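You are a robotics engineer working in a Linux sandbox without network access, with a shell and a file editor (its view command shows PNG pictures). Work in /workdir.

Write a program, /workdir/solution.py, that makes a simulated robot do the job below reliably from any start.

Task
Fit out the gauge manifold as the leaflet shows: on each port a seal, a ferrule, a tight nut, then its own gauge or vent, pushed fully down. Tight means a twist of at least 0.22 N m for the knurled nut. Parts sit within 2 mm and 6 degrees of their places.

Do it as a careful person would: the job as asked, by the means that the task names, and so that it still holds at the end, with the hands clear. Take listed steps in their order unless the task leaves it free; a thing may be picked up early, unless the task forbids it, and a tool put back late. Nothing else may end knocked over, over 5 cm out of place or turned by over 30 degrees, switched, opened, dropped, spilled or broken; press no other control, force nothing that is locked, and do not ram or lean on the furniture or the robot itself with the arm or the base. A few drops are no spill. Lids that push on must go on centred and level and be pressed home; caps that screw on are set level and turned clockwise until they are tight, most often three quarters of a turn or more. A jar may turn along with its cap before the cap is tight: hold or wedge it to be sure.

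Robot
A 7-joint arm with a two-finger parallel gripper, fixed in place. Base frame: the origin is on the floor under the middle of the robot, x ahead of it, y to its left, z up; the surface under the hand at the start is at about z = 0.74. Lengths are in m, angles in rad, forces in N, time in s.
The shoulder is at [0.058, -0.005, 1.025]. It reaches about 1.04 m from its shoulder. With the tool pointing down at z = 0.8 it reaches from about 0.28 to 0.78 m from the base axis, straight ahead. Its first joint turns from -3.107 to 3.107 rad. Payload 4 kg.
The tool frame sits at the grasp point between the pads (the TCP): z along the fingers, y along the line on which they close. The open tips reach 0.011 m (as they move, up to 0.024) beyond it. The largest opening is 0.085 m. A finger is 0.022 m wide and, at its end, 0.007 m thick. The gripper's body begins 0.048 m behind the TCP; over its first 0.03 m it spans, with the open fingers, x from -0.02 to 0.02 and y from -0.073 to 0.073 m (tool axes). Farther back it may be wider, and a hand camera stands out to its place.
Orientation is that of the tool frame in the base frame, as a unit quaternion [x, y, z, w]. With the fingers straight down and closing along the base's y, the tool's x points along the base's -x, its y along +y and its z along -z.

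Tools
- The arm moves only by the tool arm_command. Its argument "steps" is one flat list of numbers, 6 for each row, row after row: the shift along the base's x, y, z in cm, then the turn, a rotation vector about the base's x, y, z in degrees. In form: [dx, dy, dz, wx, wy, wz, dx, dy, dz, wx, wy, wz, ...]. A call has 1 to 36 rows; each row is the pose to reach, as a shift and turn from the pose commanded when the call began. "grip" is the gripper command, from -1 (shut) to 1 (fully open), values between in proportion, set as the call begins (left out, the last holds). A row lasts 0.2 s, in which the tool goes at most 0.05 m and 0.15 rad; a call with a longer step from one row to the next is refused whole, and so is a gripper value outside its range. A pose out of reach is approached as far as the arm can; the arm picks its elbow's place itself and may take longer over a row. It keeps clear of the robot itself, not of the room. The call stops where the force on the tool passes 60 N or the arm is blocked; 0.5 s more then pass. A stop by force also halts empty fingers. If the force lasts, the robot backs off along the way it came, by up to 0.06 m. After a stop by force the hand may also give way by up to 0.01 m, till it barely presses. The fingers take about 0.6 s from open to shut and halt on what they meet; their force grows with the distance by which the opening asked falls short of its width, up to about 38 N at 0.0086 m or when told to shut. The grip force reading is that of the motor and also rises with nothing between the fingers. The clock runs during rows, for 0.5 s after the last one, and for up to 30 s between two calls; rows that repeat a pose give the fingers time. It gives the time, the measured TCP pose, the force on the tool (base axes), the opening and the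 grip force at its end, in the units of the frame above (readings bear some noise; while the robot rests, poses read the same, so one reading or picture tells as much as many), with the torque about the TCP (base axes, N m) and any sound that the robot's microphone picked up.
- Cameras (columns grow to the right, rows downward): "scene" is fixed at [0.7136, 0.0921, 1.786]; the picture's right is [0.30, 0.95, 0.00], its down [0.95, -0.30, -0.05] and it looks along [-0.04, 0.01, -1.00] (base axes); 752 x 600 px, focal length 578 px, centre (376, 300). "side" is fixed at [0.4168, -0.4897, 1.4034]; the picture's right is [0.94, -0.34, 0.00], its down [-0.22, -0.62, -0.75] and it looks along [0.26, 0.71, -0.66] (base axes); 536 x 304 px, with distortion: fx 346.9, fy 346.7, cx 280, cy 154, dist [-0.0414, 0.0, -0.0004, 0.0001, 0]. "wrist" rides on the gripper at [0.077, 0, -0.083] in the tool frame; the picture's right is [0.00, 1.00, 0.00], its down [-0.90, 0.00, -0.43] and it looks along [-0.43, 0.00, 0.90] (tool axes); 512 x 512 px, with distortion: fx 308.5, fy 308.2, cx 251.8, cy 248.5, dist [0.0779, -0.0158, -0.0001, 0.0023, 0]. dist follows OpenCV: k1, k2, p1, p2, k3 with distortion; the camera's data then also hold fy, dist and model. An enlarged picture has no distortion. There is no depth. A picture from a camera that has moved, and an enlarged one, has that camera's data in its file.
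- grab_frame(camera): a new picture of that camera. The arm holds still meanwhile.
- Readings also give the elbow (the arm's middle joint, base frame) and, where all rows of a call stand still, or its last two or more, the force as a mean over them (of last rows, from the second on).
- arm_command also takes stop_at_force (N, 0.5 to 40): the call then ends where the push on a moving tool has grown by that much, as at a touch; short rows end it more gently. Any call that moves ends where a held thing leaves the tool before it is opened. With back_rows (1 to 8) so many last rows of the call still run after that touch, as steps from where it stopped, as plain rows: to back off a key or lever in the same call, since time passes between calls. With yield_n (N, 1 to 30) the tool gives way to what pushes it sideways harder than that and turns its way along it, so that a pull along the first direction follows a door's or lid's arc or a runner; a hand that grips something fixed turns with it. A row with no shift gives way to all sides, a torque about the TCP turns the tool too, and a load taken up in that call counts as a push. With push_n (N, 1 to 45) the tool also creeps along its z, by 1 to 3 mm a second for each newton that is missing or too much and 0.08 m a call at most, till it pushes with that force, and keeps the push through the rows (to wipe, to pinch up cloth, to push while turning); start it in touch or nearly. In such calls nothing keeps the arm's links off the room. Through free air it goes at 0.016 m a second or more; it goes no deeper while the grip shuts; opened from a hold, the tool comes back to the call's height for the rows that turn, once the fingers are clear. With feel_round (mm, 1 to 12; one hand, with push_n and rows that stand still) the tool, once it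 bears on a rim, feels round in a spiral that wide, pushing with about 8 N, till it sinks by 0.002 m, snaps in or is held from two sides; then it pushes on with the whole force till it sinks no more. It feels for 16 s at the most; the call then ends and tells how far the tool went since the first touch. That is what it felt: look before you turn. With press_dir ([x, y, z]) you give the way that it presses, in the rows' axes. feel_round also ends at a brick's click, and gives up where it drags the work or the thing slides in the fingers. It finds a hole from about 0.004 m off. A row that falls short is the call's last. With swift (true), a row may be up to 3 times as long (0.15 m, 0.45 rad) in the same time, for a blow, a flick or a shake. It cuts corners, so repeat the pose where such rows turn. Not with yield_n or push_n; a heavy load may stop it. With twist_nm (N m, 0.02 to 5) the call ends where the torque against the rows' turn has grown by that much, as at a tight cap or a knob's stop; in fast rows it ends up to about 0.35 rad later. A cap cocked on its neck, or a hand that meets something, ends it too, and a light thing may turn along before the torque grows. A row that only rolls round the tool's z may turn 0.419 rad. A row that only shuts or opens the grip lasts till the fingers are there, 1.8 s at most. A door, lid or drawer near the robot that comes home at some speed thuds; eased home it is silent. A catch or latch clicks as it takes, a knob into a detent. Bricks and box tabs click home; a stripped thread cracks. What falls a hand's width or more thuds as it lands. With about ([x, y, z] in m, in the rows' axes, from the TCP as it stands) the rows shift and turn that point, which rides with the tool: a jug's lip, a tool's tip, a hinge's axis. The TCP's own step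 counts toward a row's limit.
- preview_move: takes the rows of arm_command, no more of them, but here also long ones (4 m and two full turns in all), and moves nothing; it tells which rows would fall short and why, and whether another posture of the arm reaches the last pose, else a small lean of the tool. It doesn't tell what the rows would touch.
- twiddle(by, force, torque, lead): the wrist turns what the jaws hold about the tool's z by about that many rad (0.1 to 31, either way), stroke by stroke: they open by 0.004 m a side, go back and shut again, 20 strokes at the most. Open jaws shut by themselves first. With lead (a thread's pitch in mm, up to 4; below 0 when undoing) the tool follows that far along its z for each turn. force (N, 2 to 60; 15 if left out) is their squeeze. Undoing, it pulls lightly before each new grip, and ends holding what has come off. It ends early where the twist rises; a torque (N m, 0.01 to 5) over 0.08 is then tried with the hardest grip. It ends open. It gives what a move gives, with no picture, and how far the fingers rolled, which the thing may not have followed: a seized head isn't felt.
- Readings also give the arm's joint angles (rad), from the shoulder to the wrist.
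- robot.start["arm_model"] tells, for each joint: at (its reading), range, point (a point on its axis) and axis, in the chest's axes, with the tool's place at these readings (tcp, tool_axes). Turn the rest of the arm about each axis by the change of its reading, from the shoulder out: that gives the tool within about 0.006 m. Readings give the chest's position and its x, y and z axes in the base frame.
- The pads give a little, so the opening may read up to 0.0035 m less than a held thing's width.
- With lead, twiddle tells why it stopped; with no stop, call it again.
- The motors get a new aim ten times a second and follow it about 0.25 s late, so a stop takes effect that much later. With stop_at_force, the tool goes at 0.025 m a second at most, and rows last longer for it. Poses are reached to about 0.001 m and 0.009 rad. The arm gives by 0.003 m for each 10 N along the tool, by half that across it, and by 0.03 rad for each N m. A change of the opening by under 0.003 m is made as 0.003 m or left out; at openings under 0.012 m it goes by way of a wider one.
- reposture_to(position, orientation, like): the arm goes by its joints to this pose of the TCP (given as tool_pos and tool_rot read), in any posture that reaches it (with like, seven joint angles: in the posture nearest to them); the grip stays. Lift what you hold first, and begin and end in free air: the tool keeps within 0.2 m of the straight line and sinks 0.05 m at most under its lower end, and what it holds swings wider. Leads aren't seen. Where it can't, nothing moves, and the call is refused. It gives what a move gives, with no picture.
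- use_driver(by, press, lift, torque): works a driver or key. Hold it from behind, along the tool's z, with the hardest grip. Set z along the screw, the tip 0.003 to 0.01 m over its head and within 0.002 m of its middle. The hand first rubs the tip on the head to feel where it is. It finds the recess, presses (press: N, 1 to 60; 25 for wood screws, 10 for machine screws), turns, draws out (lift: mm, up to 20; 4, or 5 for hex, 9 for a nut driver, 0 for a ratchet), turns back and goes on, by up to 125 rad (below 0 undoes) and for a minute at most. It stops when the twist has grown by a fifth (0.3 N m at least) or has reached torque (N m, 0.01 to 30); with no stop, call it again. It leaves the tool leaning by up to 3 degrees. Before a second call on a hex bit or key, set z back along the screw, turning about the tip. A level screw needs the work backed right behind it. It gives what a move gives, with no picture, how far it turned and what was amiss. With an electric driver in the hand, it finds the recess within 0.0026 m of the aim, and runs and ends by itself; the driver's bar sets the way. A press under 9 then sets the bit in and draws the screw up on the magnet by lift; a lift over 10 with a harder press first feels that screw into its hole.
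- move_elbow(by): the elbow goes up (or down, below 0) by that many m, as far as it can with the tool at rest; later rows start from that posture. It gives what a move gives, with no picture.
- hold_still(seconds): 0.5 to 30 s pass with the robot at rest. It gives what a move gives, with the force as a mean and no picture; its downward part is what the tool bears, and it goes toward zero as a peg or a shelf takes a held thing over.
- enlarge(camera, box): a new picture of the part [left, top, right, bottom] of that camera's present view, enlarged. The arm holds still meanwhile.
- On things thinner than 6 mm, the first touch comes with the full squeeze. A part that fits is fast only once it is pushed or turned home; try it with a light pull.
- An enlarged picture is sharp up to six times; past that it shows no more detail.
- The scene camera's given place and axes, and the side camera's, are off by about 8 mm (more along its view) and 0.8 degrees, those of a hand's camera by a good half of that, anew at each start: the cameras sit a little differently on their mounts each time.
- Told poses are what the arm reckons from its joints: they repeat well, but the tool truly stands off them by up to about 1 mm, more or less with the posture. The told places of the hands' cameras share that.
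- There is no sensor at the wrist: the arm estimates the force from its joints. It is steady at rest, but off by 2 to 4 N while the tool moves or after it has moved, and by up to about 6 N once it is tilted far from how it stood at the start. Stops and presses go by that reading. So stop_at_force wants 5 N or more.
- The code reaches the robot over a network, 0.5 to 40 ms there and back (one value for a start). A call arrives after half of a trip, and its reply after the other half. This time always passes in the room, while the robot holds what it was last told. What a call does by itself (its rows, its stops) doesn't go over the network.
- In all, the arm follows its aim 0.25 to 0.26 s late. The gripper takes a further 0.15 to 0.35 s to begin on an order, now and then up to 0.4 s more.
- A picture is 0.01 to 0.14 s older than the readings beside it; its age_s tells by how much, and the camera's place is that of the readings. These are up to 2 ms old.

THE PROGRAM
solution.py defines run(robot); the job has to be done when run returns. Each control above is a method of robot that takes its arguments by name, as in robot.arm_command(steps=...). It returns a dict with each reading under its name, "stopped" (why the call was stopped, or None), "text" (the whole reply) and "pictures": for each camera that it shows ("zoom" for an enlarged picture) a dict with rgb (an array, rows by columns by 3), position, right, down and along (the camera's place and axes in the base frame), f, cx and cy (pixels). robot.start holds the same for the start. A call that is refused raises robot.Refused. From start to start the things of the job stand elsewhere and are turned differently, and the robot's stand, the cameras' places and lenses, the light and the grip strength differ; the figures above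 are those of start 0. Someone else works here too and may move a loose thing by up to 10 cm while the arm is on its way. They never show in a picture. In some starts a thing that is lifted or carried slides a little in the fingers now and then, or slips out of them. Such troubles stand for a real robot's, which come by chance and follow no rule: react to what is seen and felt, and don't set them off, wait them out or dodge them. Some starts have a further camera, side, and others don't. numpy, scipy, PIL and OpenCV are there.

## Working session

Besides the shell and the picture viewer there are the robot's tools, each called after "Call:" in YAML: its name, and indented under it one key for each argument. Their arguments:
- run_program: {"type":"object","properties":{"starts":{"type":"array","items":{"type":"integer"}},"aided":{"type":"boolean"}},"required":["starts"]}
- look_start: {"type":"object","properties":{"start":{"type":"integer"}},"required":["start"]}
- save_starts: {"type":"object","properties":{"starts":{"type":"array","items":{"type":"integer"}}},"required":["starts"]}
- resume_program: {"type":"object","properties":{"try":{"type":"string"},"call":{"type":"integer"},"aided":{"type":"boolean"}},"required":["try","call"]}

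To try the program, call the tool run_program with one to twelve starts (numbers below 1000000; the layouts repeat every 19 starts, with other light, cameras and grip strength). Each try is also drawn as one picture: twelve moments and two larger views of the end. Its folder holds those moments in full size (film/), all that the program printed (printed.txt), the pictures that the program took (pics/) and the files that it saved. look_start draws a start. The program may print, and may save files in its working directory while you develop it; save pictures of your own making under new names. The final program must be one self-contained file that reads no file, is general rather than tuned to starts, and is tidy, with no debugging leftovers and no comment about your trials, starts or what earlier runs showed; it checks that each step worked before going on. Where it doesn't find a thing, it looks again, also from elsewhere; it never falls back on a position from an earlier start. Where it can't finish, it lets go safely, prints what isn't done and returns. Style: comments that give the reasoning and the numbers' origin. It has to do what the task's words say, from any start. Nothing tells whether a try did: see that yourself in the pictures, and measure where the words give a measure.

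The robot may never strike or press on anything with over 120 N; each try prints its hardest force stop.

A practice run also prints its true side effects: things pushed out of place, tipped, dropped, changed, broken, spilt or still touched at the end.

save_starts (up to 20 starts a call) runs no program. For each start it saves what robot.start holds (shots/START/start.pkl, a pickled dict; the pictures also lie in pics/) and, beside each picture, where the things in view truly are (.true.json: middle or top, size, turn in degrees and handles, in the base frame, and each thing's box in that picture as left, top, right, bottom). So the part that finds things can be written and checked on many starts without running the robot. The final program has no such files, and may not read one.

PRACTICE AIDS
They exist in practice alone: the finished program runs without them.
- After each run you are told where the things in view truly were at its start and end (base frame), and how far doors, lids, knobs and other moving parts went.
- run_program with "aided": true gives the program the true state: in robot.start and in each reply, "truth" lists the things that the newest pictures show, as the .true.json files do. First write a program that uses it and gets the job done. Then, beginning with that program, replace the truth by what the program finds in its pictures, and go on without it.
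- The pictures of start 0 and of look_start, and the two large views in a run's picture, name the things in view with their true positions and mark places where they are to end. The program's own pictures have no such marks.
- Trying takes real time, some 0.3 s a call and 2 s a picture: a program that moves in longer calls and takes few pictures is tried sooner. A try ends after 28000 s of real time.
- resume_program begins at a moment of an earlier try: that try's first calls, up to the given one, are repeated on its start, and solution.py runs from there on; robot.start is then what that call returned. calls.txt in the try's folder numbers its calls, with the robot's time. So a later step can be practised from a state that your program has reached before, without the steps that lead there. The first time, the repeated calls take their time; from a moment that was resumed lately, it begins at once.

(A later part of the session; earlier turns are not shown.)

```bash
cd /workdir; cat dev/src/e_plan.py; sed -n 1,300p dev/src/f_job.py
```

```text
# ---------------------------------------------------------------------------------- planning

CRUISE = 0.125                 # over the table; the tallest loose gauge stands 0.110
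TILTS = np.array([0, 10, 20, -10, 30, -20, 40, -30, 50, 58, -40, 65, 72, -50, -58, 90, -90]) * DEG
SPINS = np.arange(36) * 10 * DEG
STROKE_STEP = 5                # degrees
LIFTING_REACH = 0.87           # the shoulder can't lift the heaviest gauge from 0.92 m, and barely from 0.9


def shut_width(shape):
    """The opening with the part in the fingers. The rubber seal holds only as a slim oval."""
    return 12.8 * MM if shape is SEAL else 2 * shape.radius


def open_width(shape):
    return 2 * shape.radius + (8 if shape in RINGS else 16) * MM


def straight_rise(shape):
    """How far the hand goes straight up or down at a part: a gauge's stem is 35 mm in its port."""
    return (22 if shape in RINGS else 45) * MM


def hold_for(shape, tilt, higher=0.0):
    """The tool's pose in the part's frame, closing along its y."""
    R, tip = attitude(0, tilt), tip_length(shut_width(shape))
    if shape in GAUGES:   # 9 mm of pad beyond the axis leave the tips clear of the table under a lying one
        return Pose(UP * shape.grip_at - R[:, 2] * (tip - 9 * MM), R)
    # The pads' lowest corner stays over the port's rim, which the ferrule enters by 3 mm. The seal
    # slips out unless they reach down to its foot. Tilted, the corner moves in on the part's axis,
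    # so that the pads still bear from 1.5 mm over it.
    low = {SEAL: -2.2 if 0 < abs(tilt) < 35 * DEG else -0.6, FERRULE: 4, NUT: 3}[shape] * MM + higher
    slope, side = max(np.tan(abs(tilt)), 0.01), -1 if tilt < 0 else 1
    behind = np.clip(1.5 * (1 / slope - slope), -5, 11 * np.cos(tilt)) * MM
    return Pose(np.array([-side * behind, 0, low]) - R @ [-side * 11 * MM, 0, tip], R)


def loaded(width, shape=None, hold=None):
    """The hand's spheres together with points on what it holds, which may brush what it lay against."""
    points, radii = hand_spheres(width)
    load = np.empty((0, 3)) if shape is None else part_corners(shape, hold.inverse())
    return np.vstack([points, load]), np.append(radii, np.full(len(load), -2 * MM))


def lowest(pose, spheres):
    return (pose(spheres[0])[:, 2] - spheres[1]).min()


def raised(pose, spheres, floor, way=UP):
    """The pose, lifted that way till all is over `floor` and drawn in as far as the reach asks."""
    pose = pose.shifted(way * max(0, floor - lowest(pose, spheres)) / way[2])
    wrist = wrist_of(pose)
    excess = gap(wrist, 0) - np.sqrt(max((STRETCH - 4 * MM) ** 2 - wrist[2] ** 2, 0.1))
    return pose.shifted(-max(excess, 0) * unit(wrist * [1, 1, 0]))


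@dataclass
class Approach:
    """The way down to a grasp: from `hover` to `above`, and then straight to `goal`."""
    cost: float
    hover: Pose
    above: Pose
    goal: Pose


def best_approach(bench, thing, hold, ignore, start):
    """Spins the hand round a part; gives the approach with the most room, or None."""
    shape, at = thing.shape, thing.pose
    empty, full = hand_spheres(open_width(shape)), loaded(shut_width(shape), shape, hold)
    on_ridge = shape is SEAL and not thing.askew and bench.on_board(at.p) and at.p[2] > bench.table + RIDGE_TOP / 2
    options, paths = [], []
    for spin in SPINS + (bench.board.yaw - at.yaw if on_ridge else 0):
        goal = at * Pose.level(np.zeros(3), spin) * hold
        if goal.axis[2] > -0.25 or abs(goal.R[2, 1]) > 0.1 or lowest(goal, empty) < bench.table - 0.3 * MM:
            continue
        # A seal is best taken across its ridge; any other way, the tips bear on the ridge.
        on_top = on_ridge and abs(goal.R[:, 1] @ bench.board.R[:, 0]) > 0.1
        if on_top and lowest(goal, empty) < at.p[2] - 0.3 * MM:
            continue
        # What is too heavy to lift out there slides in along the table till it comes off.
        excess = max(0, gap(goal.p, SHOULDER) - LIFTING_REACH) if shape is COLD_CATHODE else 0
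        drawn = goal.shifted(-excess * unit(goal.axis * [1, 1, 0])) if excess else goal
        above = drawn.shifted(UP * straight_rise(shape))
        # Rising partly backwards keeps the part in the camera's view.
        hover = raised(above, full, max(bench.table + CRUISE, at.p[2] + 0.06), unit(UP - goal.axis))
        cost = max(strain(pose) for pose in (goal, above, hover))
        if cost < np.inf:
            slant, detour = np.arccos(min(1, -goal.axis[2])), Rotation.from_matrix(hover.R @ start.R.T).magnitude()
            cost += 0.6 * slant + 0.4 * slant**2 + 0.05 * detour + 0.7 * on_top + 3 * thing.steep * abs(np.sin(spin))
            options.append(Approach(cost, hover, above, goal))
            path = [straight(above, hover, share) for share in np.linspace(0, 1, 5)]
            paths.append([np.vstack([a(empty[0]), b(full[0])]) for a, b in zip([goal] + path, [above] + path)])
            if shape is COLD_CATHODE:
                paths[-1] += [np.vstack([a(empty[0]), a(full[0])]) for a in (straight(goal, drawn, k / 6) for k in range(1, 6))]
            if thing.askew:   # the fingers must not shut on what it lies on
                paths[-1].append(np.vstack([goal(hand_spheres(shut_width(shape))[0]), above(full[0])]))
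    if not options:
        return None
    ignore = [*ignore, bench.board] if on_ridge else ignore
    rooms = bench.clearance(np.array(paths), np.append(empty[1], full[1]), ignore).min(1)
    for option, room in zip(options, rooms):
        option.cost += 3 * max(0, 1 - room / (12 * MM)) ** 2
        option.room = room #DEV
    return min((o for o, room in zip(options, rooms) if room > 0.5 * MM), key=lambda o: o.cost, default=None)


@dataclass
class Plan:
    cost: float
    thing: Thing
    pick: Approach


def best_plan(bench, things, seat, ignore, start):
    """Which of these things to take, and how, so that it can be set down at `seat`."""
    best, shape = None, things[0].shape
    # Beside a bracket, a ring can still be taken by its upper part.
    for higher, tilt in lattice({FERRULE: (0, 2.8 * MM), NUT: (0, 4.5 * MM, 10 * MM)}.get(shape, [0]), TILTS):
        cost = 0.6 * max(0, -tilt) + 2.5 * higher / shape.height   # tilted back, the camera sees less
        hold = hold_for(shape, tilt, higher)
        for thing in things:
            if best and best.cost < cost + 0.6 * abs(tilt) * (thing.upright + (seat.axis[2] > 0.7)):   # it can't win
                continue
            pick = best_approach(bench, thing, hold, [thing, *ignore], start)
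            if pick is None or (best and best.cost < cost + pick.cost):
                continue
            put = best_approach(bench, Thing(shape, seat), hold, [thing, *ignore], pick.goal)
            total = put and cost + pick.cost + put.cost + 0.3 * gap(pick.hover.p, start.p)
            if put and (best is None or total < best.cost):
                best = Plan(total, thing, pick)
                best.put, best.tilt, best.higher = put, tilt, higher #DEV
    return best


def nut_stroke(bench, foot, ignore):
    """The tool's poses along the longest clockwise stroke for which there is room."""
    points, radii = hand_spheres(open_width(NUT))
    best = []
    for tilt in np.array([0, 8, 16, 25]) * DEG:
        poses = [Pose.level(foot, bearing(foot) + spin) * hold_for(NUT, tilt) for spin in np.arange(120, -121, -STROKE_STEP) * DEG]
        rooms = bench.clearance(np.array([pose(points) for pose in poses]), radii, ignore)
        stroke = []
        for pose, room in zip(poses, rooms):
            stroke = stroke + [pose] if room > 5 * MM and strain(pose.shifted(UP * straight_rise(NUT))) < np.inf else []
            best = max(best, stroke, key=len)
        if len(best) > 18:
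            return best
    return best if len(best) > 9 else None


# --------------------------------------------------------------------------------------- job

TABLE = 0.74                   # as the task gives it; the calibration refines it
TOUCH = 7                      # N; the force reading is off by up to 4 N in motion
# The height of each part's foot over its port's foot when it is home; the nut's is before it is turned.
SEAT = {SEAL: 13 * MM, FERRULE: 17 * MM, NUT: 17 * MM, **dict.fromkeys(GAUGES, 0.0)}
SEAL_DROP = 8 * MM             # the seal is let go with the tips just over the rim, and falls in
NUT_HOME = 12 * MM
TIGHTEN = "tightening"
STEPS = [(SEAL, FERRULE, NUT, TIGHTEN, gauge) for gauge in GAUGES]
PITCH = 1.4 * MM
# Views for the calibration: the first of two ports, distance, yaw and tilt in degrees.
CALIBRATION_VIEWS = ((2, 0.33, 0, 25), (2, 0.2, 0, 25), (2, 0.2, 90, 20), (1, 0.2, -90, 20), (1, 0.21, -30, 0), (0, 0.2, 45, 40))
# Where a search looks, in the manifold's frame, and its yaw in degrees; some views go behind the bar.
SEARCH_VIEWS = ((0, -0.06, 0), (-0.25, 0, 0), (0.3, 0, 0), (0, 0.15, 0), (-0.15, -0.1, 60), (0.15, -0.1, -60),
                (0.45, -0.1, 0), (0.3, 0.2, 0), (-0.3, 0.2, 0), (-0.4, -0.1, 0))


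class Fitter:
    """Does the job, step by step. `held` is the part in the fingers, `hold` the tool's pose in its frame."""

    def __init__(self, robot):
        self.robot = robot
        self.arm = Arm(robot)
        self.bench = None
        self.held = self.hold = None
        self.done = set()     # (step, port), once it is checked
        self.missing = 0      # how many parts the last search left unaccounted for
        self.examined = []    # where rings that seemed askew have been looked at
        self.retreat = None   # while the hand is down at something: the two poses that lead back up

    # ---- getting about

    def spheres(self):
        return loaded(self.arm.width, self.held, self.hold)

    def go_home(self, azimuth):
        """Puts the elbow up, over the table's near edge, with the camera looking straight down."""
        self.arm.reposture(Pose(np.append(SHOULDER[:2] + 0.45 * turn(UP * azimuth)[:2, 0], 1.1), attitude(azimuth, 25 * DEG)))

    def travel(self, goal, **options):
        """Goes to the goal over the top of everything, as low as leaves 15 mm of room."""
        arm, spheres = self.arm, self.spheres()
        for height in CRUISE + np.array([0, 0.03, 0.06, 0.1, 0.15, 0.2]):
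            a, b = (raised(pose, spheres, self.bench.table + height - 2 * MM) for pose in (arm.pose, goal))
            across = [between(a, b, share) for share in np.linspace(0, 1, 30)]
            if (self.bench.clearance(np.array([pose(spheres[0]) for pose in across]), spheres[1]).min() > 15 * MM
                    and min(lowest(pose, spheres) for pose in across) > self.bench.table + CRUISE - 8 * MM):
                break
        else:
            raise Trouble("no free way")
        rows = rows_between(a, b, between)
        if np.linalg.norm(a.p - arm.pose.p) > MM:
            rows = rows_between(arm.pose, a, straight) + rows
        if np.linalg.norm(b.p - goal.p) > MM:
            rows += rows_between(b, goal, straight)
        self.expect_free(arm.follow(rows, **options))
        log('travel', height, 'err', (arm.pose.p - goal.p) * 1000, 'q', arm.joints.round(2), posture(goal).round(2)) #DEV

    @staticmethod
    def expect_free(stopped):
        if stopped:
            raise Trouble(stopped)

    def descend(self, goal, slow=8 * MM, pace=MM, force=TOUCH):
        """Goes straight to the goal, the last stretch at `pace` a row; tells whether it touched."""
        arm = self.arm
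        length = max(np.linalg.norm(goal.p - arm.pose.p), MM)
        left = np.append(np.arange(length - 3 * MM, slow, -3 * MM), np.arange(min(slow, length - pace), 0, -pace))
        stopped = arm.follow([straight(goal, arm.pose, rest / length) for rest in left] + [goal], stop_at_force=force)
        log('descend', (arm.pose.p - goal.p) * 1000, np.array(arm.reply['ft_force']), stopped or '') #DEV
        return stopped

    # ---- finding things

    def view_from(self, target, distance, yaw, tilt):
        """Aims the camera at the target, with less tilt where the wrist would be too straight."""
        poses = [raised(camera_pose(target, distance, bearing(target) + yaw * DEG, (tilt - less) * DEG),
                        self.spheres(), self.bench.table + CRUISE) for less in range(0, 31, 5)]
        self.travel(next((pose for pose in poses if strain(pose) < 0.7), poses[0]))

    def look_about(self, point):
        self.view_from(np.append(point[:2], self.bench.table), 0.34, 0, 22)
        self.bench.update(self.arm.look())

    def find_bench(self):
        """The scene camera tells where to look first; the hand camera has the last word."""
        hint = find_manifold(View(self.robot.start["pictures"]["scene"]), TABLE)
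        for azimuth in ([bearing(hint.p)] if hint else []) + list(np.array([0, -40, 40, -80, 80, -20, 20]) * DEG):
            self.go_home(azimuth)
            manifold = find_manifold(self.arm.look(), TABLE)
            if manifold:
                self.bench = Bench(manifold)
                return
        raise Trouble("the manifold is not to be seen")

    def calibrate(self):
        """Finds the camera's true place on the hand, and the manifold's, from the ports seen from
        several sides. Only bearings count: a ring's size is a poor measure of its distance."""
        shots = []
        for first, distance, yaw, tilt in CALIBRATION_VIEWS:
            rims = np.array(self.bench.ports) + UP * PORT.height
            self.view_from(rims[first:first + 2].mean(0), distance, yaw, tilt)
            shots += [(port, self.arm.look(rims[port], 0.034)) for port in (first, first + 1)]

        def sighting(port, view, x, step, count, depths):
            view.camera = view.told * Pose(x[:3], turn(x[3:6]))
            foot = Pose.level(x[6:9], x[9])(PORT_FEET[port])
            u, v, ray = sight_lines(view, foot + UP * PORT.height)
            ways = [slide(u, step, count), slide(v, step, count), slide(ray, 6 * MM, depths)]
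            pose, _ = fit_shape(view, PORT, Pose.level(foot), ways if depths else ways[:2])
            return port, view.told, view.camera.local(pose(UP * PORT.height)), np.array([u, v])

        def misses(x):   # in units of what is to be expected: 0.2 mm, and the task's 5 mm and 0.5 degrees
            rims = Pose.level(x[6:9], x[9])(PORT_FEET + UP * PORT.height)
            off = [across @ ((told * Pose(x[:3], turn(x[3:6])))(seen) - rims[port]) for port, told, seen, across in sightings]
            # The camera's height on the hand and the table's height pass for each other; the task gives the latter.
            return np.concatenate([np.ravel(off) / (0.2 * MM), x[:3] / (5 * MM), x[3:6] / 0.008, [(x[8] - TABLE) / (0.2 * MM)]])

        x = np.concatenate([self.arm.mount, self.bench.manifold.p, [self.bench.manifold.yaw]])
        for search in ((0.6 * MM, 28, 2), (0.3 * MM, 4, 0)):
            sightings = [sighting(port, view, x, *search) for port, view in shots]
            x = least_squares(misses, x, x_scale=MM, loss="soft_l1").x
        log('cal', (x * 1000).round(2), 'miss', (misses(x)[:-7] * 0.2).round(1)) #DEV
        self.arm.mount, self.bench = x[:6], Bench(Pose.level(x[6:9], x[9]))
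        return np.median(np.abs(misses(x)[:-7])) < 2

    def survey(self):
        """Looks over the whole mat, for the furniture and the loose parts."""
        bench, views = self.bench, []
        for x, distance, tilt in ((-0.25, 0.46, 36), (0, 0.5, 32), (0.3, 0.46, 36)):
            self.view_from(bench.manifold([x, 0, 0]), distance, 0, tilt)
            views.append(self.arm.look())
            if x < 0:
                board, score = find_square(views, BOARD_LOOK, bench.manifold * Pose.level([-0.28, 0, 0]))
                bench.board = fit_ridges(self.arm.look(board.p, 0.08), board) if score > 0.5 else None
                log('board', score) #DEV
        rack, score = find_square(views[1:], RACK_LOOK, bench.manifold * Pose.level([0.3, 0, 0]))
        bench.rack = rack if score > 0.4 else None
        log('rack', score, rack.p) #DEV
        leaflet, score = find_leaflet(views, bench.manifold * Pose.level([0, -0.22, 0], np.pi))
        bench.leaflet = leaflet if score > 0.4 else None
        log('leaflet', score, leaflet.p, leaflet.yaw / DEG) #DEV
        for view in views:
            bench.update(view)
        spots = bench.manifold(lattice(np.arange(-0.3, 0.4, 0.02), np.arange(0.08, 0.25, 0.02), [0]))
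        bench.spots = np.array([spot for spot in spots if 0.42 < gap(spot, SHOULDER) < 0.68
                                and any(view.share(MAT, spot + circle(0.06)).mean() > 0.8 for view in views)])

    def search(self):
        """Looks from one side after another till all parts are accounted for: one that is not seen
        is also an obstacle that is not seen. For a ring that is still missing then, the stray patch
        that showed most often is worth a close look."""
        arm, bench, strays = self.arm, self.bench, []
        for x, y, yaw in SEARCH_VIEWS:
            if bench.missing():
                self.view_from(bench.manifold([x, y, 0]), 0.36, yaw, 22)
                bench.update(arm.look())
                strays += [stray for shape in set(bench.missing()) & set(RINGS) for stray in bench.strays(arm.look(), shape)]
        for shape in bench.missing():
            known = [thing.middle for thing in bench.things] + bench.ports * (shape is SEAL)   # bores are dark
            fresh = [stray for stray in strays if stray.shape is shape and all(gap(stray.middle, point) > 0.02 for point in known)
                     and sum(gap(stray.middle, point) < 0.02 for point in self.examined) < 2]
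            bench.things += sorted(fresh, key=lambda a: sum(gap(a.middle, b.middle) < 0.015 for b in fresh))[-1:]
        self.missing = len(bench.missing())
        log('search', [s.name for s in bench.missing()], [(t.shape.name, t.middle) for t in bench.things if t.askew]) #DEV

    # ---- taking a part

    def seat(self, shape, port):
        return Pose.level(self.bench.ports[port] + UP * (SEAT[shape] + SEAL_DROP * (shape is SEAL)))

    def hover_over(self, shape, seat, ignore, near):
        """Goes over the part that is best taken (or the one `near` a point), and looks whether
        all is still as it was. Gives the plan for it."""
        arm, bench = self.arm, self.bench
        for looks in range(6):
            things = [thing for thing in bench.loose(shape) if not thing.askew]
            if not things:
                break
            if near is not None:
                things = [min(things, key=lambda thing: gap(thing.middle, near))]
            plan = best_plan(bench, things, seat, ignore, arm.pose)
            if plan is None:
                raise NoRoom(f"there is no room to take the {shape.name}")
            log('plan', shape.name, plan.thing.middle, 'tilt', plan.tilt / DEG, 'higher', plan.higher * 1000, 'room', plan.pick.room * 1000, plan.put.room * 1000, 'cost', plan.cost) #DEV
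            if looks and gap(plan.pick.hover.p, arm.pose.p) < 0.03:
                return plan
            self.travel(plan.pick.hover, grip=arm.grip_value(open_width(shape) + 0.02))
            bench.update(arm.look())
        raise Trouble(f"the {shape.name} does not stay where it is seen")

    def measure(self, thing):
        """Measures a loose part closely."""
        shape = thing.shape
        view = self.arm.look(thing.middle, shape.radius + shape.height / 2 + 0.008)
        ways = sideways(0.5 * MM, 10) if thing.upright else on_table(0.8 * MM, 5, 2 * DEG, 3)
        pose, score = fit_shape(view, shape, thing.pose, ways)
        log('measure', shape.name, pose.p, (pose.p - thing.pose.p) * 1000, score, fit_gauge(view, shape, pose, MM, 1)[1] if shape in GAUGES else '') #DEV
        dbg(view, shape, pose, 1.0, thing.pose) #DEV
        if score < CLEAR or (shape is NUT and upended(view, pose)):
            self.doubt(thing)
            raise Trouble(f"the {shape.name} does not lie as it seemed to")
        thing.pose = pose

    def doubt(self, thing):
        """A gauge is struck off, to be found anew. A ring counts as askew, unless its place turns out bare."""
        thing.askew = True
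        if thing.shape in GAUGES:
            self.bench.things.remove(thing)

    def take(self, shape, seat, ignore=(), near=None):
        """Picks a part up in such a way that it can be set down at `seat`."""
        arm = self.arm
        plan = self.hover_over(shape, seat, ignore, near)
        thing, pick = plan.thing, plan.pick
        hold = thing.pose.inverse() * pick.goal
        # A ring behind the manifold is measured from straight above, before the hand goes down.
        hidden = shape in RINGS and not self.bench.in_sight(thing, pick.above(CAMERA))
        if hidden:
            log('hidden') #DEV
            self.view_from(thing.middle, 0.19, 0, 20)
            self.measure(thing)
            self.travel(pick.hover)
        self.expect_free(arm.follow(rows_between(arm.pose, pick.hover, between) + rows_between(pick.hover, pick.above, straight, 0.025),
                                    grip=arm.grip_value(open_width(shape))))
        self.retreat = [pick.above, pick.hover]
        if not hidden:
            self.measure(thing)
        goal = thing.pose * hold
        above = self.retreat[0] = pick.above.shifted(goal.p - pick.goal.p)
        # The tool may stand 1 mm higher than it reckons, and a seal flips over if it is gripped too high.
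        if self.descend(goal.shifted(-UP * 1.3 * MM * (shape is SEAL)), slow=4 * MM) and np.linalg.norm(arm.pose.p - goal.p) > 2 * MM:
            self.doubt(thing)
            raise Trouble(f"the fingers met something on the way to the {shape.name}")
        arm.grip(shut_width(shape) - 9 * MM)   # 9 mm short gives the full force
        log('grip', arm.width, arm.reply['gripper_force'], np.array(arm.reply['ft_force'])) #DEV
        self.held, self.hold = shape, thing.pose.inverse() * arm.pose
        if not self.holding():
            self.doubt(thing)
            raise Trouble(f"the fingers missed the {shape.name}")
        self.bench.things.remove(thing)
        if gap(above.p, goal.p) > MM:
            arm.move(above, 2.5 * MM)
            log('drawn in', (arm.pose.p - above.p) * 1000, arm.reply['stopped']) #DEV
        self.withdraw()

    def holding(self):
        """The pads give by up to 3.5 mm."""
        return self.held is not None and -4.5 * MM < self.arm.width - shut_width(self.held) < 2.5 * MM

    def withdraw(self):
        """Goes back the way it came down."""
        (above, hover), self.retreat = self.retreat, None
        self.expect_free(self.arm.follow(rows_between(self.arm.pose, above, straight, 0.015)
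                                         + rows_between(above, hover, straight, 0.03)))

    def check_hold(self):
        """Measures how the part sits in the fingers: it may have slid, or turned about their line."""
        arm, shape = self.arm, self.held
        if not self.holding():
            raise Trouble(f"the {shape.name} has slipped out")
        part = arm.pose * self.hold.inverse()
        view = arm.look(part(UP * shape.height / 2), shape.radius + shape.height / 2 + 0.01)
        across = arm.pose.R[:, 1]
        ahead = unit(np.cross(across, part.axis))
        part = Pose(part.p - across * (across @ (part.p - arm.pose.p)), np.array([ahead, across, np.cross(ahead, across)]).T)
        _, up, ray = sight_lines(view, part(UP * shape.height))
        if shape is SEAL:   # it can't have slid far down without falling out
            stretch, ways = np.array([1, 0.47, 1]), [slide(ahead, 0.4 * MM, 12), slide(across, 0.4 * MM, 3)]
        else:
            stretch, ways = 1.0, [slide(up, 0.4 * MM, 18), slide(across, 0.4 * MM, 3), slide(ray, 2 * MM, 3)]
        pose, score = fit_shape(view, shape, part, ways, stretch)
        # Seen along its axis, a part looks much the same when it is pitched; that takes clear proof.
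        pitched, better = fit_shape(view, shape, part, ways + [swing(across, 2.5 * DEG, 5)], stretch)
        log('hold', shape.name, 'w', arm.width, (part.local(pose.p) * 1000).round(2), score, '|', (part.local(pitched.p) * 1000).round(2), 'pitch', np.degrees(np.arcsin(pitched.axis @ ahead)), better, 'tilt', np.arcsin(arm.pose.R[2, 0]) / DEG, true_hold(shape, part)) #DEV
        if better > 1.15 * score:
            pose = pitched
        dbg(view, shape, pose, stretch, part) #DEV
        self.hold = pose.inverse() * arm.pose

    # ---- setting a part down

    def look_over(self, hover):
        """Stands back from a port, so that the camera looks down on it past the fingers."""
        back = hover.shifted(0.04 * unit(np.cross(hover.R[:, 1], UP)))
        self.travel(raised(back, self.spheres(), self.bench.table + CRUISE))

    def port_offset(self, port):
        """Where the port seems to be from here, less where it is: the arm's error in this posture."""
        arm, fitted = self.arm, self.bench.fitted[port]
        shape = NUT if NUT in fitted else PORT
        known = Pose.level(self.bench.ports[port] + UP * NUT_HOME * (shape is NUT))
        view = arm.look(known(UP * shape.height), 0.03)
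        view.cover(part_corners(self.held, arm.pose * self.hold.inverse()))
        if FERRULE in fitted and shape is PORT:
            view.cover(part_corners(FERRULE, self.seat(FERRULE, port)))
        pose, score = fit_shape(view, shape, known, sideways(0.4 * MM, 5))
```

```bash
cd /workdir; sed -n 300,700p dev/src/f_job.py; cat dev/src/rec.py; cat dev/t5.py
```

```text
        pose, score = fit_shape(view, shape, known, sideways(0.4 * MM, 5))
        log('port', port, shape.name, (pose.p - known.p) * 1000, score) #DEV
        dbg(view, shape, pose, 1.0, known) #DEV
        return pose.p - known.p if score > CLEAR else np.zeros(3)

    def approach(self, seat, ignore):
        approach = best_approach(self.bench, Thing(self.held, seat), self.hold, ignore, self.arm.pose)
        if approach is None:
            raise NoRoom(f"there is no room to set the {self.held.name} down")
        return approach

    def come_down(self, approach):
        arm = self.arm
        self.expect_free(arm.follow(rows_between(arm.pose, approach.hover, between)
                                    + rows_between(approach.hover, approach.above, straight, 0.02)))
        self.retreat = [approach.above, approach.hover]

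    def let_go(self):
        """The squeeze is eased off first, so that a seal slides down between the pads, level."""
        self.arm.grip(self.arm.width + MM)
        self.arm.grip(open_width(self.held))
        self.held = None
        self.withdraw()

    def press_in(self, goal):
        """Lowers the held part to its place. A ring that lands on the rim stays 3 mm high, and then
        feels for the hole. A gauge need only be 10 mm into its nut: let go, it lines itself up."""
        arm, gauge = self.arm, self.held in GAUGES
        # Going on past its place by 3 mm, the arm's give presses it with 10 N.
        self.descend(goal.shifted(-UP * 3 * MM), slow=0.04 if gauge else 0.012, pace=1.5 * MM if gauge else MM)
        log('short', (arm.pose.p[2] - goal.p[2]) * 1000) #DEV
        allowed = (20 if gauge else 2.2) * MM
        if self.holding() and arm.pose.p[2] - goal.p[2] > allowed:
            stopped = arm.feel_round(3 * MM, 10)
            log('feel', (arm.pose.p - goal.p) * 1000, stopped) #DEV
        if not self.holding() or arm.pose.p[2] - goal.p[2] > allowed or gap(arm.pose.p, goal.p) > 5 * MM:
            raise Trouble(f"the {self.held.name} does not go in")

    def put(self, port):
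        """Sets the held part on the port."""
        shape = self.held
        seat = self.seat(shape, port)
        self.look_over(self.approach(seat, [port]).hover)
        self.check_hold()
        seat = seat.shifted(self.port_offset(port))
        seat = seat.shifted(globals().get('OFFSET', np.zeros(3)) @ self.arm.pose.R.T) #DEV
        approach = self.approach(seat, [port])
        self.come_down(approach)
        if shape is SEAL:
            self.descend(approach.goal)
        else:
            self.press_in(approach.goal)
        self.bench.fitted[port].append(shape)
        self.let_go()

    def set_aside(self, seat):
        """Sets the held part down on the mat."""
        self.travel(self.approach(seat, []).hover)
        self.check_hold()
        approach = self.approach(seat, [])
        self.come_down(approach)
        self.descend(approach.goal.shifted(-UP * MM))
        self.bench.things.append(Thing(self.held, seat))
        self.let_go()

    def free_hand(self):
        """Sets down what the hand holds, wherever there is room."""
        for lying in (False, True)[:1 + (self.held in GAUGES)]:
            for seat in self.bench.free_seats(self.held, lying):
                if best_approach(self.bench, Thing(self.held, seat), self.hold, [], self.arm.pose):
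                    return self.set_aside(seat)
        raise Trouble(f"there is no room to set the {self.held.name} down")

    def move_aside(self, thing, useful=lambda moved: True):
        """Moves a part to free mat, standing if it can be; tells whether there was a useful place."""
        for lying in (False, True)[:1 + (not thing.upright)]:
            for seat in self.bench.free_seats(thing.shape, lying):
                if (gap(seat.p, thing.pose.p) > 0.03 and best_plan(self.bench, [thing], seat, [], self.arm.pose)
                        and useful(Thing(thing.shape, seat))):
                    log('set aside', thing.shape.name, thing.middle, seat.p, lying) #DEV
                    self.take(thing.shape, seat, near=thing.middle)
                    self.set_aside(seat)
                    return True

    def make_room(self, works, around):
        """Moves aside the one loose thing near these points without which `works(ignore)` holds."""
        def distance(thing):
            return min(gap(thing.middle, point) for point in around)

        near = sorted((thing for thing in self.bench.things if MM < distance(thing) < 0.2), key=distance)
        return any(works([thing]) and self.move_aside(thing) for thing in near)

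    # ---- rings that have fallen

    def examine(self, thing):
        """Looks straight down on a ring that is askew; gives it as it lies, and whether it is upended."""
        arm, bench, shape = self.arm, self.bench, thing.shape
        bench.things.remove(thing)
        self.examined.append(thing.middle)
        self.view_from(thing.middle, 0.19, 0, 20)
        strays = [stray for stray in bench.strays(arm.look(thing.middle, 0.06), shape) if gap(stray.middle, thing.middle) < 0.04]
        thing = min(strays, key=lambda stray: gap(stray.middle, thing.middle), default=thing)
        if shape is NUT and not thing.steep:   # on the board or on a port it has no patch of its own, but edges
            view = arm.look(thing.middle, 0.04)
            if upended(view, thing.pose):
                return thing, True
            strays = strays or fit_shape(view, NUT, thing.pose, sideways(0.6 * MM, 10))[1] > CLEAR
        if not strays:
            raise Trouble(f"there is no {shape.name} where one seemed to be")
        return thing, False

    def plan_righting(self, thing, flip):
        """The lowest grasp there is, if need be 7 mm off the ring's middle, away from what it leans on."""
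        offsets = circle(7 * MM, n=12)
        away = offsets[self.bench.clearance((thing.pose(UP * 0.01) + offsets)[:, None]).argmax()]
        seats = self.bench.free_seats(thing.shape, lying=flip)[:8 if flip else 2]
        for rise, offset, seat in itertools.product(np.arange(0, 16, 1.5) * MM, (0, away), seats):
            plan = best_plan(self.bench, [replace(thing, pose=thing.pose.shifted(UP * rise + offset))], seat, [], self.arm.pose)
            if plan:
                log('righting', thing.shape.name, thing.pose.p, 'steep', thing.steep, 'flip', flip, 'rise', rise * 1000, offset, 'tilt', plan.tilt / DEG, plan.higher, 'seat', seat.p) #DEV
                return plan, seat
        raise Trouble(f"there is no room to take the fallen {thing.shape.name}")

    def right(self, thing):
        """Takes a ring as it lies and sets it on free mat. One that is held by its faces then stands
        on its side, and is pushed over; an upended nut is stood on its side for that."""
        arm, shape = self.arm, thing.shape
        thing, flip = self.examine(thing)
        plan, seat = self.plan_righting(thing, flip)
        self.travel(plan.pick.hover, grip=arm.grip_value(open_width(shape)))
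        self.come_down(plan.pick)
        self.descend(plan.pick.goal.shifted(-UP * 1.5 * MM), slow=6 * MM)
        if arm.grip(0) < MM:
            arm.grip(open_width(shape))
            raise Trouble(f"the fingers missed the fallen {shape.name}")
        log('pinch', arm.width, arm.reply['gripper_force'], np.array(arm.reply['ft_force'])) #DEV
        by_faces = arm.width < shape.height + 3 * MM
        self.held, self.hold = shape, plan.thing.pose.inverse() * plan.pick.goal
        self.withdraw()
        approach = self.approach(seat, [])
        self.travel(approach.hover)
        self.come_down(approach)
        self.descend(approach.goal, slow=0.02)
        middle, faces = seat(UP * shape.height / 2), arm.pose.R[:, 1]
        self.let_go()
        if flip or by_faces:
            self.topple(shape, middle, faces if by_faces else seat.axis)
        self.look_about(middle)

    def topple(self, shape, middle, way):
        """Pushes a ring that stands on its side over that way, at three quarters of its height."""
        behind = np.append(middle[:2] - 0.03 * way[:2], self.bench.table + 1.5 * shape.radius + tip_length(0))
        start = Pose(behind, attitude(bearing(middle)))
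        self.travel(start.shifted(UP * 0.03), grip=-1)
        if not self.descend(start):
            self.arm.move(start.shifted(way * 0.04), 0.006)

    # ---- checking a port

    def inspect(self, shape, port):
        """Looks down on the port; tells whether the part is home there. A ring that lies askew
        counts as loose again."""
        bench = self.bench
        home = Pose.level(bench.ports[port] + UP * SEAT[shape])
        self.view_from(home(UP * shape.height), 0.19, 0, 20)
        view = self.arm.look(home(UP * shape.height), 0.04)
        pose = find_on_port(view, shape, home)
        dbg(view, shape, pose or home, 1.0, home) #DEV
        log('inspect', shape.name, pose and (pose.p - home.p) * 1000) #DEV
        if pose and shape in GAUGES:
            return self.push_down(np.append(pose.p[:2], home.p[2] + shape.height))
        wrong_way_up = pose and shape is NUT and upended(view, pose)
        if pose and np.linalg.norm(pose.p - home.p) < 1.5 * MM and not wrong_way_up:
            return True
        bench.fitted[port].remove(shape)
        if pose:
            on_rim = Pose.level(np.append(pose.p[:2], bench.ports[port][2] + PORT.height + MM))
            bench.things.append(Thing(shape, on_rim, askew=shape is SEAL or wrong_way_up))
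        return False

    def push_down(self, top):
        """Pushes on a gauge with the shut fingers; tells whether they bear where its top should be."""
        arm = self.arm
        goal = Pose(top + UP * tip_length(0), attitude(bearing(top)))
        above = goal.shifted(UP * 0.04)
        self.travel(above, grip=-1)
        self.retreat = [above, above]
        self.descend(goal.shifted(-UP * 6 * MM), slow=0.024, pace=1.5 * MM, force=15)
        log('push', (arm.pose.p[2] - goal.p[2]) * 1000) #DEV
        if arm.pose.p[2] - goal.p[2] > 2 * MM:
            arm.feel_round(2 * MM, 30)
            log('push felt', (arm.pose.p - goal.p) * 1000, arm.reply['stopped']) #DEV
        down = abs(arm.pose.p[2] - goal.p[2]) < 2 * MM
        self.withdraw()
        return down

    # ---- the nuts

    def screw(self, stroke, angle):
        """Rolls the fingers round the nut by at least so many degrees, stroke by stroke."""
        arm = self.arm
        every = 4 if stroke[0].axis[2] < -0.999 else 1   # a row that only rolls may turn 24 degrees
        forth = [pose.shifted(-UP * PITCH * i * STROKE_STEP / 360) for i, pose in enumerate(stroke)]
        for _ in range(0, angle, (len(stroke) - 1) * STROKE_STEP):
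            arm.grip(0)
            self.expect_free(arm.follow(forth[::every] + forth[-1:]))
            log('stroke', (len(stroke) - 1) * STROKE_STEP, 'M', arm.reply["moment"][2], 'w', arm.width, arm.reply['gripper_force'], np.array(arm.reply['ft_force'])) #DEV
            arm.grip(open_width(NUT))
            self.expect_free(arm.follow(stroke[::-every] + stroke[:1]))

    def nut_height(self, home):
        """How far the nut stands over its place; the camera sees it at a slant between the fingers."""
        view = self.arm.look(home(UP * NUT.height), 0.034)
        pose, score = fit_shape(view, NUT, home, [slide(UP, 0.5 * MM, 16), slide(self.arm.pose.R[:, 1], 0.4 * MM, 3)])
        log('nut height', (pose.p - home.p) * 1000, score, [(t['centre'][2], t['yaw']) for t in REC.last.get('truth') or [] if 'nut' in t['name'] and gap(np.array(t['centre']), home.p) < 0.01]) #DEV
        dbg(view, NUT, pose, 1.0, home) #DEV
        if score < CLEAR:
            raise Trouble("the nut is not on its port")
        return pose.p[2] - home.p[2]

    def tighten(self, port):
        """The nut runs down by 5.5 mm in four to five turns. The twist that the arm reads is too
        noisy to stop by, but under the hardest grip the pads slip only at 0.3 to 0.6 N m. So the
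        nut is tight when it is down and 400 degrees, worth 1.6 mm, have hardly sunk it further."""
        arm, bench = self.arm, self.bench
        home = Pose.level(bench.ports[port] + UP * NUT_HOME)
        stroke = nut_stroke(bench, home.p, [port])
        if stroke is None:
            self.make_room(lambda ignore: nut_stroke(bench, home.p, [port, *ignore]), [home.p])
            return False
        above = stroke[0].shifted(UP * straight_rise(NUT))
        hover = raised(above, self.spheres(), bench.table + CRUISE + 0.01)
        self.travel(hover, grip=arm.grip_value(open_width(NUT)))
        self.come_down(Approach(0, hover, above, stroke[0]))
        self.expect_free(self.descend(stroke[0], slow=0, force=12))
        height = self.nut_height(home)
        for angle in (1200, 400, 400, 400, 400, 400):
            self.screw(stroke, angle)
            before, height = height, self.nut_height(home)
            if before - height < 0.6 * MM:
                break
        self.withdraw()
        log('tight', before - height < 0.6 * MM and height < 2 * MM) #DEV
        return before - height < 0.6 * MM and height < 2 * MM

    # ---- the whole

    def recover(self, set_down):
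        """After trouble: gets clear, and looks what has become of things round about."""
        arm = self.arm
        if self.held and not self.holding():
            arm.grip(max(arm.width + 6 * MM, open_width(self.held)))
            self.held = None
        if self.retreat:
            with suppress(Trouble):
                self.withdraw()
        if np.abs(arm.joints - posture(arm.pose)).max() > 1.3:   # the arm has wound itself up
            log('unwind', arm.joints.round(2), posture(arm.pose).round(2)) #DEV
            arm.move(raised(arm.pose, self.spheres(), self.bench.table + 0.25))
            self.go_home(bearing(self.bench.manifold.p))
        if self.held and set_down:
            self.free_hand()
        if not self.held:
            self.look_about(arm.pose.p)

    def fetch(self, shape, port):
        """Takes the part for a port, or else does one thing that leads up to that."""
        bench, seat = self.bench, self.seat(shape, port)
        if len(bench.missing()) > self.missing or not bench.loose(shape):
            self.search()
        for thing in bench.things:
            if thing.askew:
                return self.right(thing)
        if not bench.loose(shape):
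            raise Lost(f"no loose {shape.name} is to be seen")
        with suppress(NoRoom):   # one that lies on the port's rim has to be the one
            return self.take(shape, seat, [port], seat.p if any(gap(t.middle, seat.p) < 0.02 for t in bench.loose(shape)) else None)
        things = bench.loose(shape)

        def plan(candidates, ignore):
            return best_plan(bench, candidates, seat, [port, *ignore], self.arm.pose)

        if (self.make_room(lambda ignore: plan(things, ignore), [seat.p, *(thing.middle for thing in things)])
                or any(self.move_aside(thing, lambda moved: plan([moved], [thing])) for thing in things)):
            return
        if shape in RINGS:
            return self.doubt(things[0])
        if things[0].upright or not self.move_aside(things[0]):
            raise NoRoom(f"there is no room to take the {shape.name}")

    def fit_part(self, shape, port):
        """One try at fitting a part; tells whether it is home."""
        bench = self.bench
        if self.held not in (None, shape):
            self.free_hand()
        if self.held is None:
            # A part that has slipped out and is nowhere to be seen may have fallen onto the port.
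            if shape not in bench.fitted[port] and shape in bench.missing():
                bench.fitted[port].append(shape)
            if shape in bench.fitted[port] and self.inspect(shape, port):
                return True
            if shape not in bench.fitted[port]:
                self.fetch(shape, port)
        if self.held:
            self.put(port)
            return self.inspect(shape, port)

    def do(self, step, port):
        """Tries a step till it has worked, if those before it on this port have."""
        log('=====', getattr(step, 'name', step), port); checkpoint(self) #DEV
        if any((earlier, port) not in self.done for earlier in STEPS[port][:STEPS[port].index(step)]):
            return
        searches = 0
        for tries in range(4 if step is TIGHTEN else 12):
            try:
                if (step, port) in self.done or (self.tighten(port) if step is TIGHTEN else self.fit_part(step, port)):
                    return self.done.add((step, port))
            except (Trouble, self.robot.Refused) as trouble:
                log('TROUBLE', trouble) #DEV
                # A part that twice fails to go in is set down, to be taken afresh.
                with suppress(Trouble, self.robot.Refused):
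                    self.recover(set_down=tries % 2 or isinstance(trouble, NoRoom))
                searches += isinstance(trouble, Lost)
                if searches == 2:
                    return

    def clear_ports(self):
        """A gauge that stands hard by a port would hinder the nut, and be boxed in by the other gauges."""
        for thing in [thing for shape in GAUGES for thing in self.bench.loose(shape) if thing.upright]:
            if gap(thing.middle, np.array(self.bench.ports)).min() < thing.shape.radius + 35 * MM:
                try:
                    self.move_aside(thing)
                except (Trouble, self.robot.Refused):
                    self.recover(set_down=True)

    def next_gauge(self, ports):
        """The easiest gauge goes first, which clears the way for the others."""
        def cost(port):
            things = self.bench.loose(GAUGES[port])
            plan = things and best_plan(self.bench, things, self.seat(GAUGES[port], port), [port], self.arm.pose)
            return plan.cost if plan else np.inf

        return min(ports, key=cost)

    def work(self):
        if self.bench is None: #DEV1
            self.find_bench()
            if not any(self.calibrate() for _ in range(3)):
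                raise Trouble("the ports are not seen clearly")
            self.survey()
            self.search()
        ports = list(range(len(GAUGES)))
        for shape, port in itertools.product((SEAL, FERRULE), ports):
            self.do(shape, port)
        self.clear_ports()
        for port, step in itertools.product(ports, (NUT, TIGHTEN)):
            self.do(step, port)
        while ports:
            port = self.next_gauge(ports)
            ports.remove(port)
            self.do(GAUGES[port], port)

    def leave(self):
        """Empties the hand and takes it well clear."""
        if self.held:
            self.recover(set_down=True)
        if self.bench:
            self.travel(raised(self.arm.pose, self.spheres(), self.bench.table + 0.25))


def run(robot):
    fitter = Fitter(robot)
    if 'STATE' in globals(): restore(fitter) #DEV
    for stage in (fitter.work, fitter.leave):
        try:
            stage()
        except (Trouble, robot.Refused) as trouble:
            print("Stopped:", trouble)
    for port, steps in enumerate(STEPS):
        left = [getattr(step, "name", step) for step in steps if (step, port) not in fitter.done]
        if left:
            print(f"Not done on port {port + 1} from the end cap:", ", ".join(left))

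# ---- development only: record every call
_LOG=None
def log(*a):
    global _LOG
    if _LOG is None: _LOG=open('log.txt','w')
    print('[%d]'%REC.n,*[('%.4g'%x if isinstance(x,(float,np.floating)) else x) for x in a],file=_LOG,flush=True)
import pickle as _pk, time as _tm, traceback as _tb
class _Rec:
    def __init__(s, robot):
        s._r = robot; s.start = robot.start; s.Refused = robot.Refused; s.n = 0; s.t0=_tm.time()
        s.f = open('rec.pkl', 'wb'); s._put('start', {}, robot.start)
    def _put(s, name, kw, o):
        o = dict(o)
        if o.get('pictures'):
            pics = {}
            for k, p in o['pictures'].items():
                fn = None
                if name in ('start', 'enlarge', 'grab_frame'):
                    fn = 'p%04d_%s.jpg' % (s.n, k)
                    cv2.imwrite(fn, np.ascontiguousarray(p['rgb'][:, :, ::-1]), [cv2.IMWRITE_JPEG_QUALITY, 96, cv2.IMWRITE_JPEG_SAMPLING_FACTOR, cv2.IMWRITE_JPEG_SAMPLING_FACTOR_444])
                pics[k] = dict(p, rgb=fn)
            o['pictures'] = pics
        _pk.dump((name, kw, o), s.f); s.f.flush()
    def __getattr__(s, name):
        fn = getattr(s._r, name)
        def call(**kw):
            s.n += 1
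            try: o = fn(**kw)
            except s.Refused as e:
                s._put(name, kw, {'refused': str(e)}); raise
            s._put(name, kw, o); s.last = o; return o
        return call
_run = run
def run(robot):
    global REC
    REC = _Rec(robot)
    np.set_printoptions(precision=4, suppress=True, linewidth=200)
    if 'STATE' in globals():
        REC.start = robot.hold_still(seconds=0.5)
    _run(REC)
    print('calls', REC.n, 'wall %.0f' % (_tm.time() - REC.t0))
def true_hold(shape, part):
    m = part(UP * shape.height / 2)
    T = [t for t in REC.last.get('truth') or [] if shape.name in t['name'] and np.linalg.norm(np.array(t['centre']) - m) < 0.03]
    return T and 'TRUE %s tilt %s' % (((part.local(T[0]['centre']) - UP * shape.height / 2) * 1000).round(1), T[0]['tilt'])
def dbg(view, shape, pose, stretch=1.0, nominal=None):
    with open('fits.pkl', 'ab') as f: _pk.dump((REC.n, shape.name, _pl(pose), _pl(nominal), _pl(view.camera), cv2.imencode('.png', view.unseen)[1], view.gain), f)
    im = view.rgb[:, :, ::-1].copy(); im[view.unseen > 0] //= 2
    for u in view.pixels(pose(shape.edges(pose.local(view.camera.p) / stretch)[0] * stretch)): cv2.circle(im, (int(round(u[0])), int(round(u[1]))), 1, (0, 0, 255), -1)
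    cv2.putText(im, str(REC.n), (5, 30), 0, 1, (255, 255, 255), 2)
    cv2.imwrite('d%04d.jpg' % REC.n, im)
def _pl(p): return None if p is None else (p.p.tolist(), p.R.tolist())
def checkpoint(f):
    b = f.bench
    open('state_%04d.txt' % REC.n, 'w').write(repr(dict(mount=f.arm.mount.tolist(), gain=f.arm.gain.tolist(), poses=[_pl(p) for p in (b.manifold, b.rack, b.board, b.leaflet)],
        things=[(t.shape.name, _pl(t.pose), float(t.score)) for t in b.things], fitted=[[s.name for s in x] for x in b.fitted], done=[(getattr(s, 'name', s), p) for s, p in f.done], spots=b.spots.round(4).tolist())))
def restore(f):
    P = lambda p: p and Pose(np.array(p[0]), np.array(p[1])); N = {s.name: s for s in RINGS + GAUGES}
    f.arm.mount = np.array(STATE['mount']); f.arm.gain = np.array(STATE['gain']); m, *rest = map(P, STATE['poses'])
    b = f.bench = Bench(m); b.rack, b.board, b.leaflet = rest
    b.things = [Thing(N[n], P(p), s) for n, p, s in STATE['things']]; b.fitted = [[N[n] for n in x] for x in STATE['fitted']]
    f.done = {(N.get(s, TIGHTEN), p) for s, p in STATE['done']}; b.spots = np.array(STATE.get('spots', b.spots))
    return f
import sys; sys.path.insert(0,'dev')
from lib import *
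from mont import load
exec(src('a_head','b_vision','c_world','d_arm','e_plan'))
NAME={'rubber seal':SEAL,'brass ferrule':FERRULE,'knurled nut':NUT,**{g.name:g for g in GAUGES}}
FX=pickle.load(open('dev/fixed.pkl','rb'))
def bench_of(i):
    k=[j for j in (i,i+19,i+38) if j in FX][0]
    m,rack,board,leaf=[Pose.level(*f) for f in FX[k]]
    v=View(load(k)['pictures']['scene']); A=[];B=[]
    for t in truth(i):
        if NAME[t['name']] in RINGS:
            c=np.array(t['centre']); f=find_rings(v,NAME[t['name']],t['foot_top_z'][0],c,0.03,0.5)
            if f: A.append(f[0][1]); B.append(c)
    sol=least_squares(lambda x:(Pose.level([x[0],x[1],0],x[2])(np.array(A)-m.p)*[1,1,0]*(1+x[3])+m.p-B)[:,:2].ravel(),np.zeros(4),loss='soft_l1',f_scale=0.002).x
    fix=lambda p:Pose(Pose.level([sol[0],sol[1],0],sol[2])(p.p-m0)*[1+sol[3],1+sol[3],1]+m0,turn(UP*sol[2])@p.R); m0=m.p.copy()
    m,rack,board,leaf=map(fix,(m,rack,board,leaf))
    b=Bench(m); b.rack,b.board,b.leaflet=rack,board,leaf
    for t in truth(i):
        s=NAME[t['name']]; c=np.array(t['centre'])
        if t['tilt']<20: b.things.append(Thing(s,Pose.level(c-UP*s.height/2)))
        else:
            p,sc=find_gauge(v,s,0.74,lambda h:gap(h,c)<0.07); print('lying',i,s.name,sc); b.things.append(Thing(s,fix(p)))
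    b.board=Pose.level(np.append(np.mean([t.pose.p for t in b.loose(SEAL)],0)[:2],0.74),np.radians([t for t in truth(i) if t["name"]=="rubber seal"][0]["yaw"]+90))
    return b
if __name__=='__main__':
  for i in map(int,sys.argv[1:]):
    b=bench_of(i); start=Pose(np.array([0.5,0,1.1]),attitude(0,0.4)); msg=[]; t0=time.time()
    for shape,z in ((SEAL,0.021),(FERRULE,0.017),(NUT,0.017)):
        for k in range(4):
            p=best_plan(b,b.loose(shape),Pose.level(b.ports[k]+UP*z),[k],start)
            if p is None: msg.append('NONE'); b.fitted[k].append(shape); continue
            msg.append('%d%s/%.0f/%.0f'%(round(p.tilt/DEG),'^' if p.higher else '',p.pick.room*1000,p.put.room*1000)); b.things.remove(p.thing); b.fitted[k].append(shape); start=p.put.hover
        msg.append('|')
    for k,shape in enumerate(GAUGES):
        p=best_plan(b,b.loose(shape),Pose.level(b.ports[k]),[k],start)
        if p is None: msg.append('NONE'); continue
        msg.append('%d%s/%.0f/%.0f'%(round(p.tilt/DEG),'^' if p.higher else '',p.pick.room*1000,p.put.room*1000)); b.things.remove(p.thing); b.fitted[k].append(shape); start=p.put.hover
    print(i,' '.join(msg),'%.0fs'%(time.time()-t0))
```

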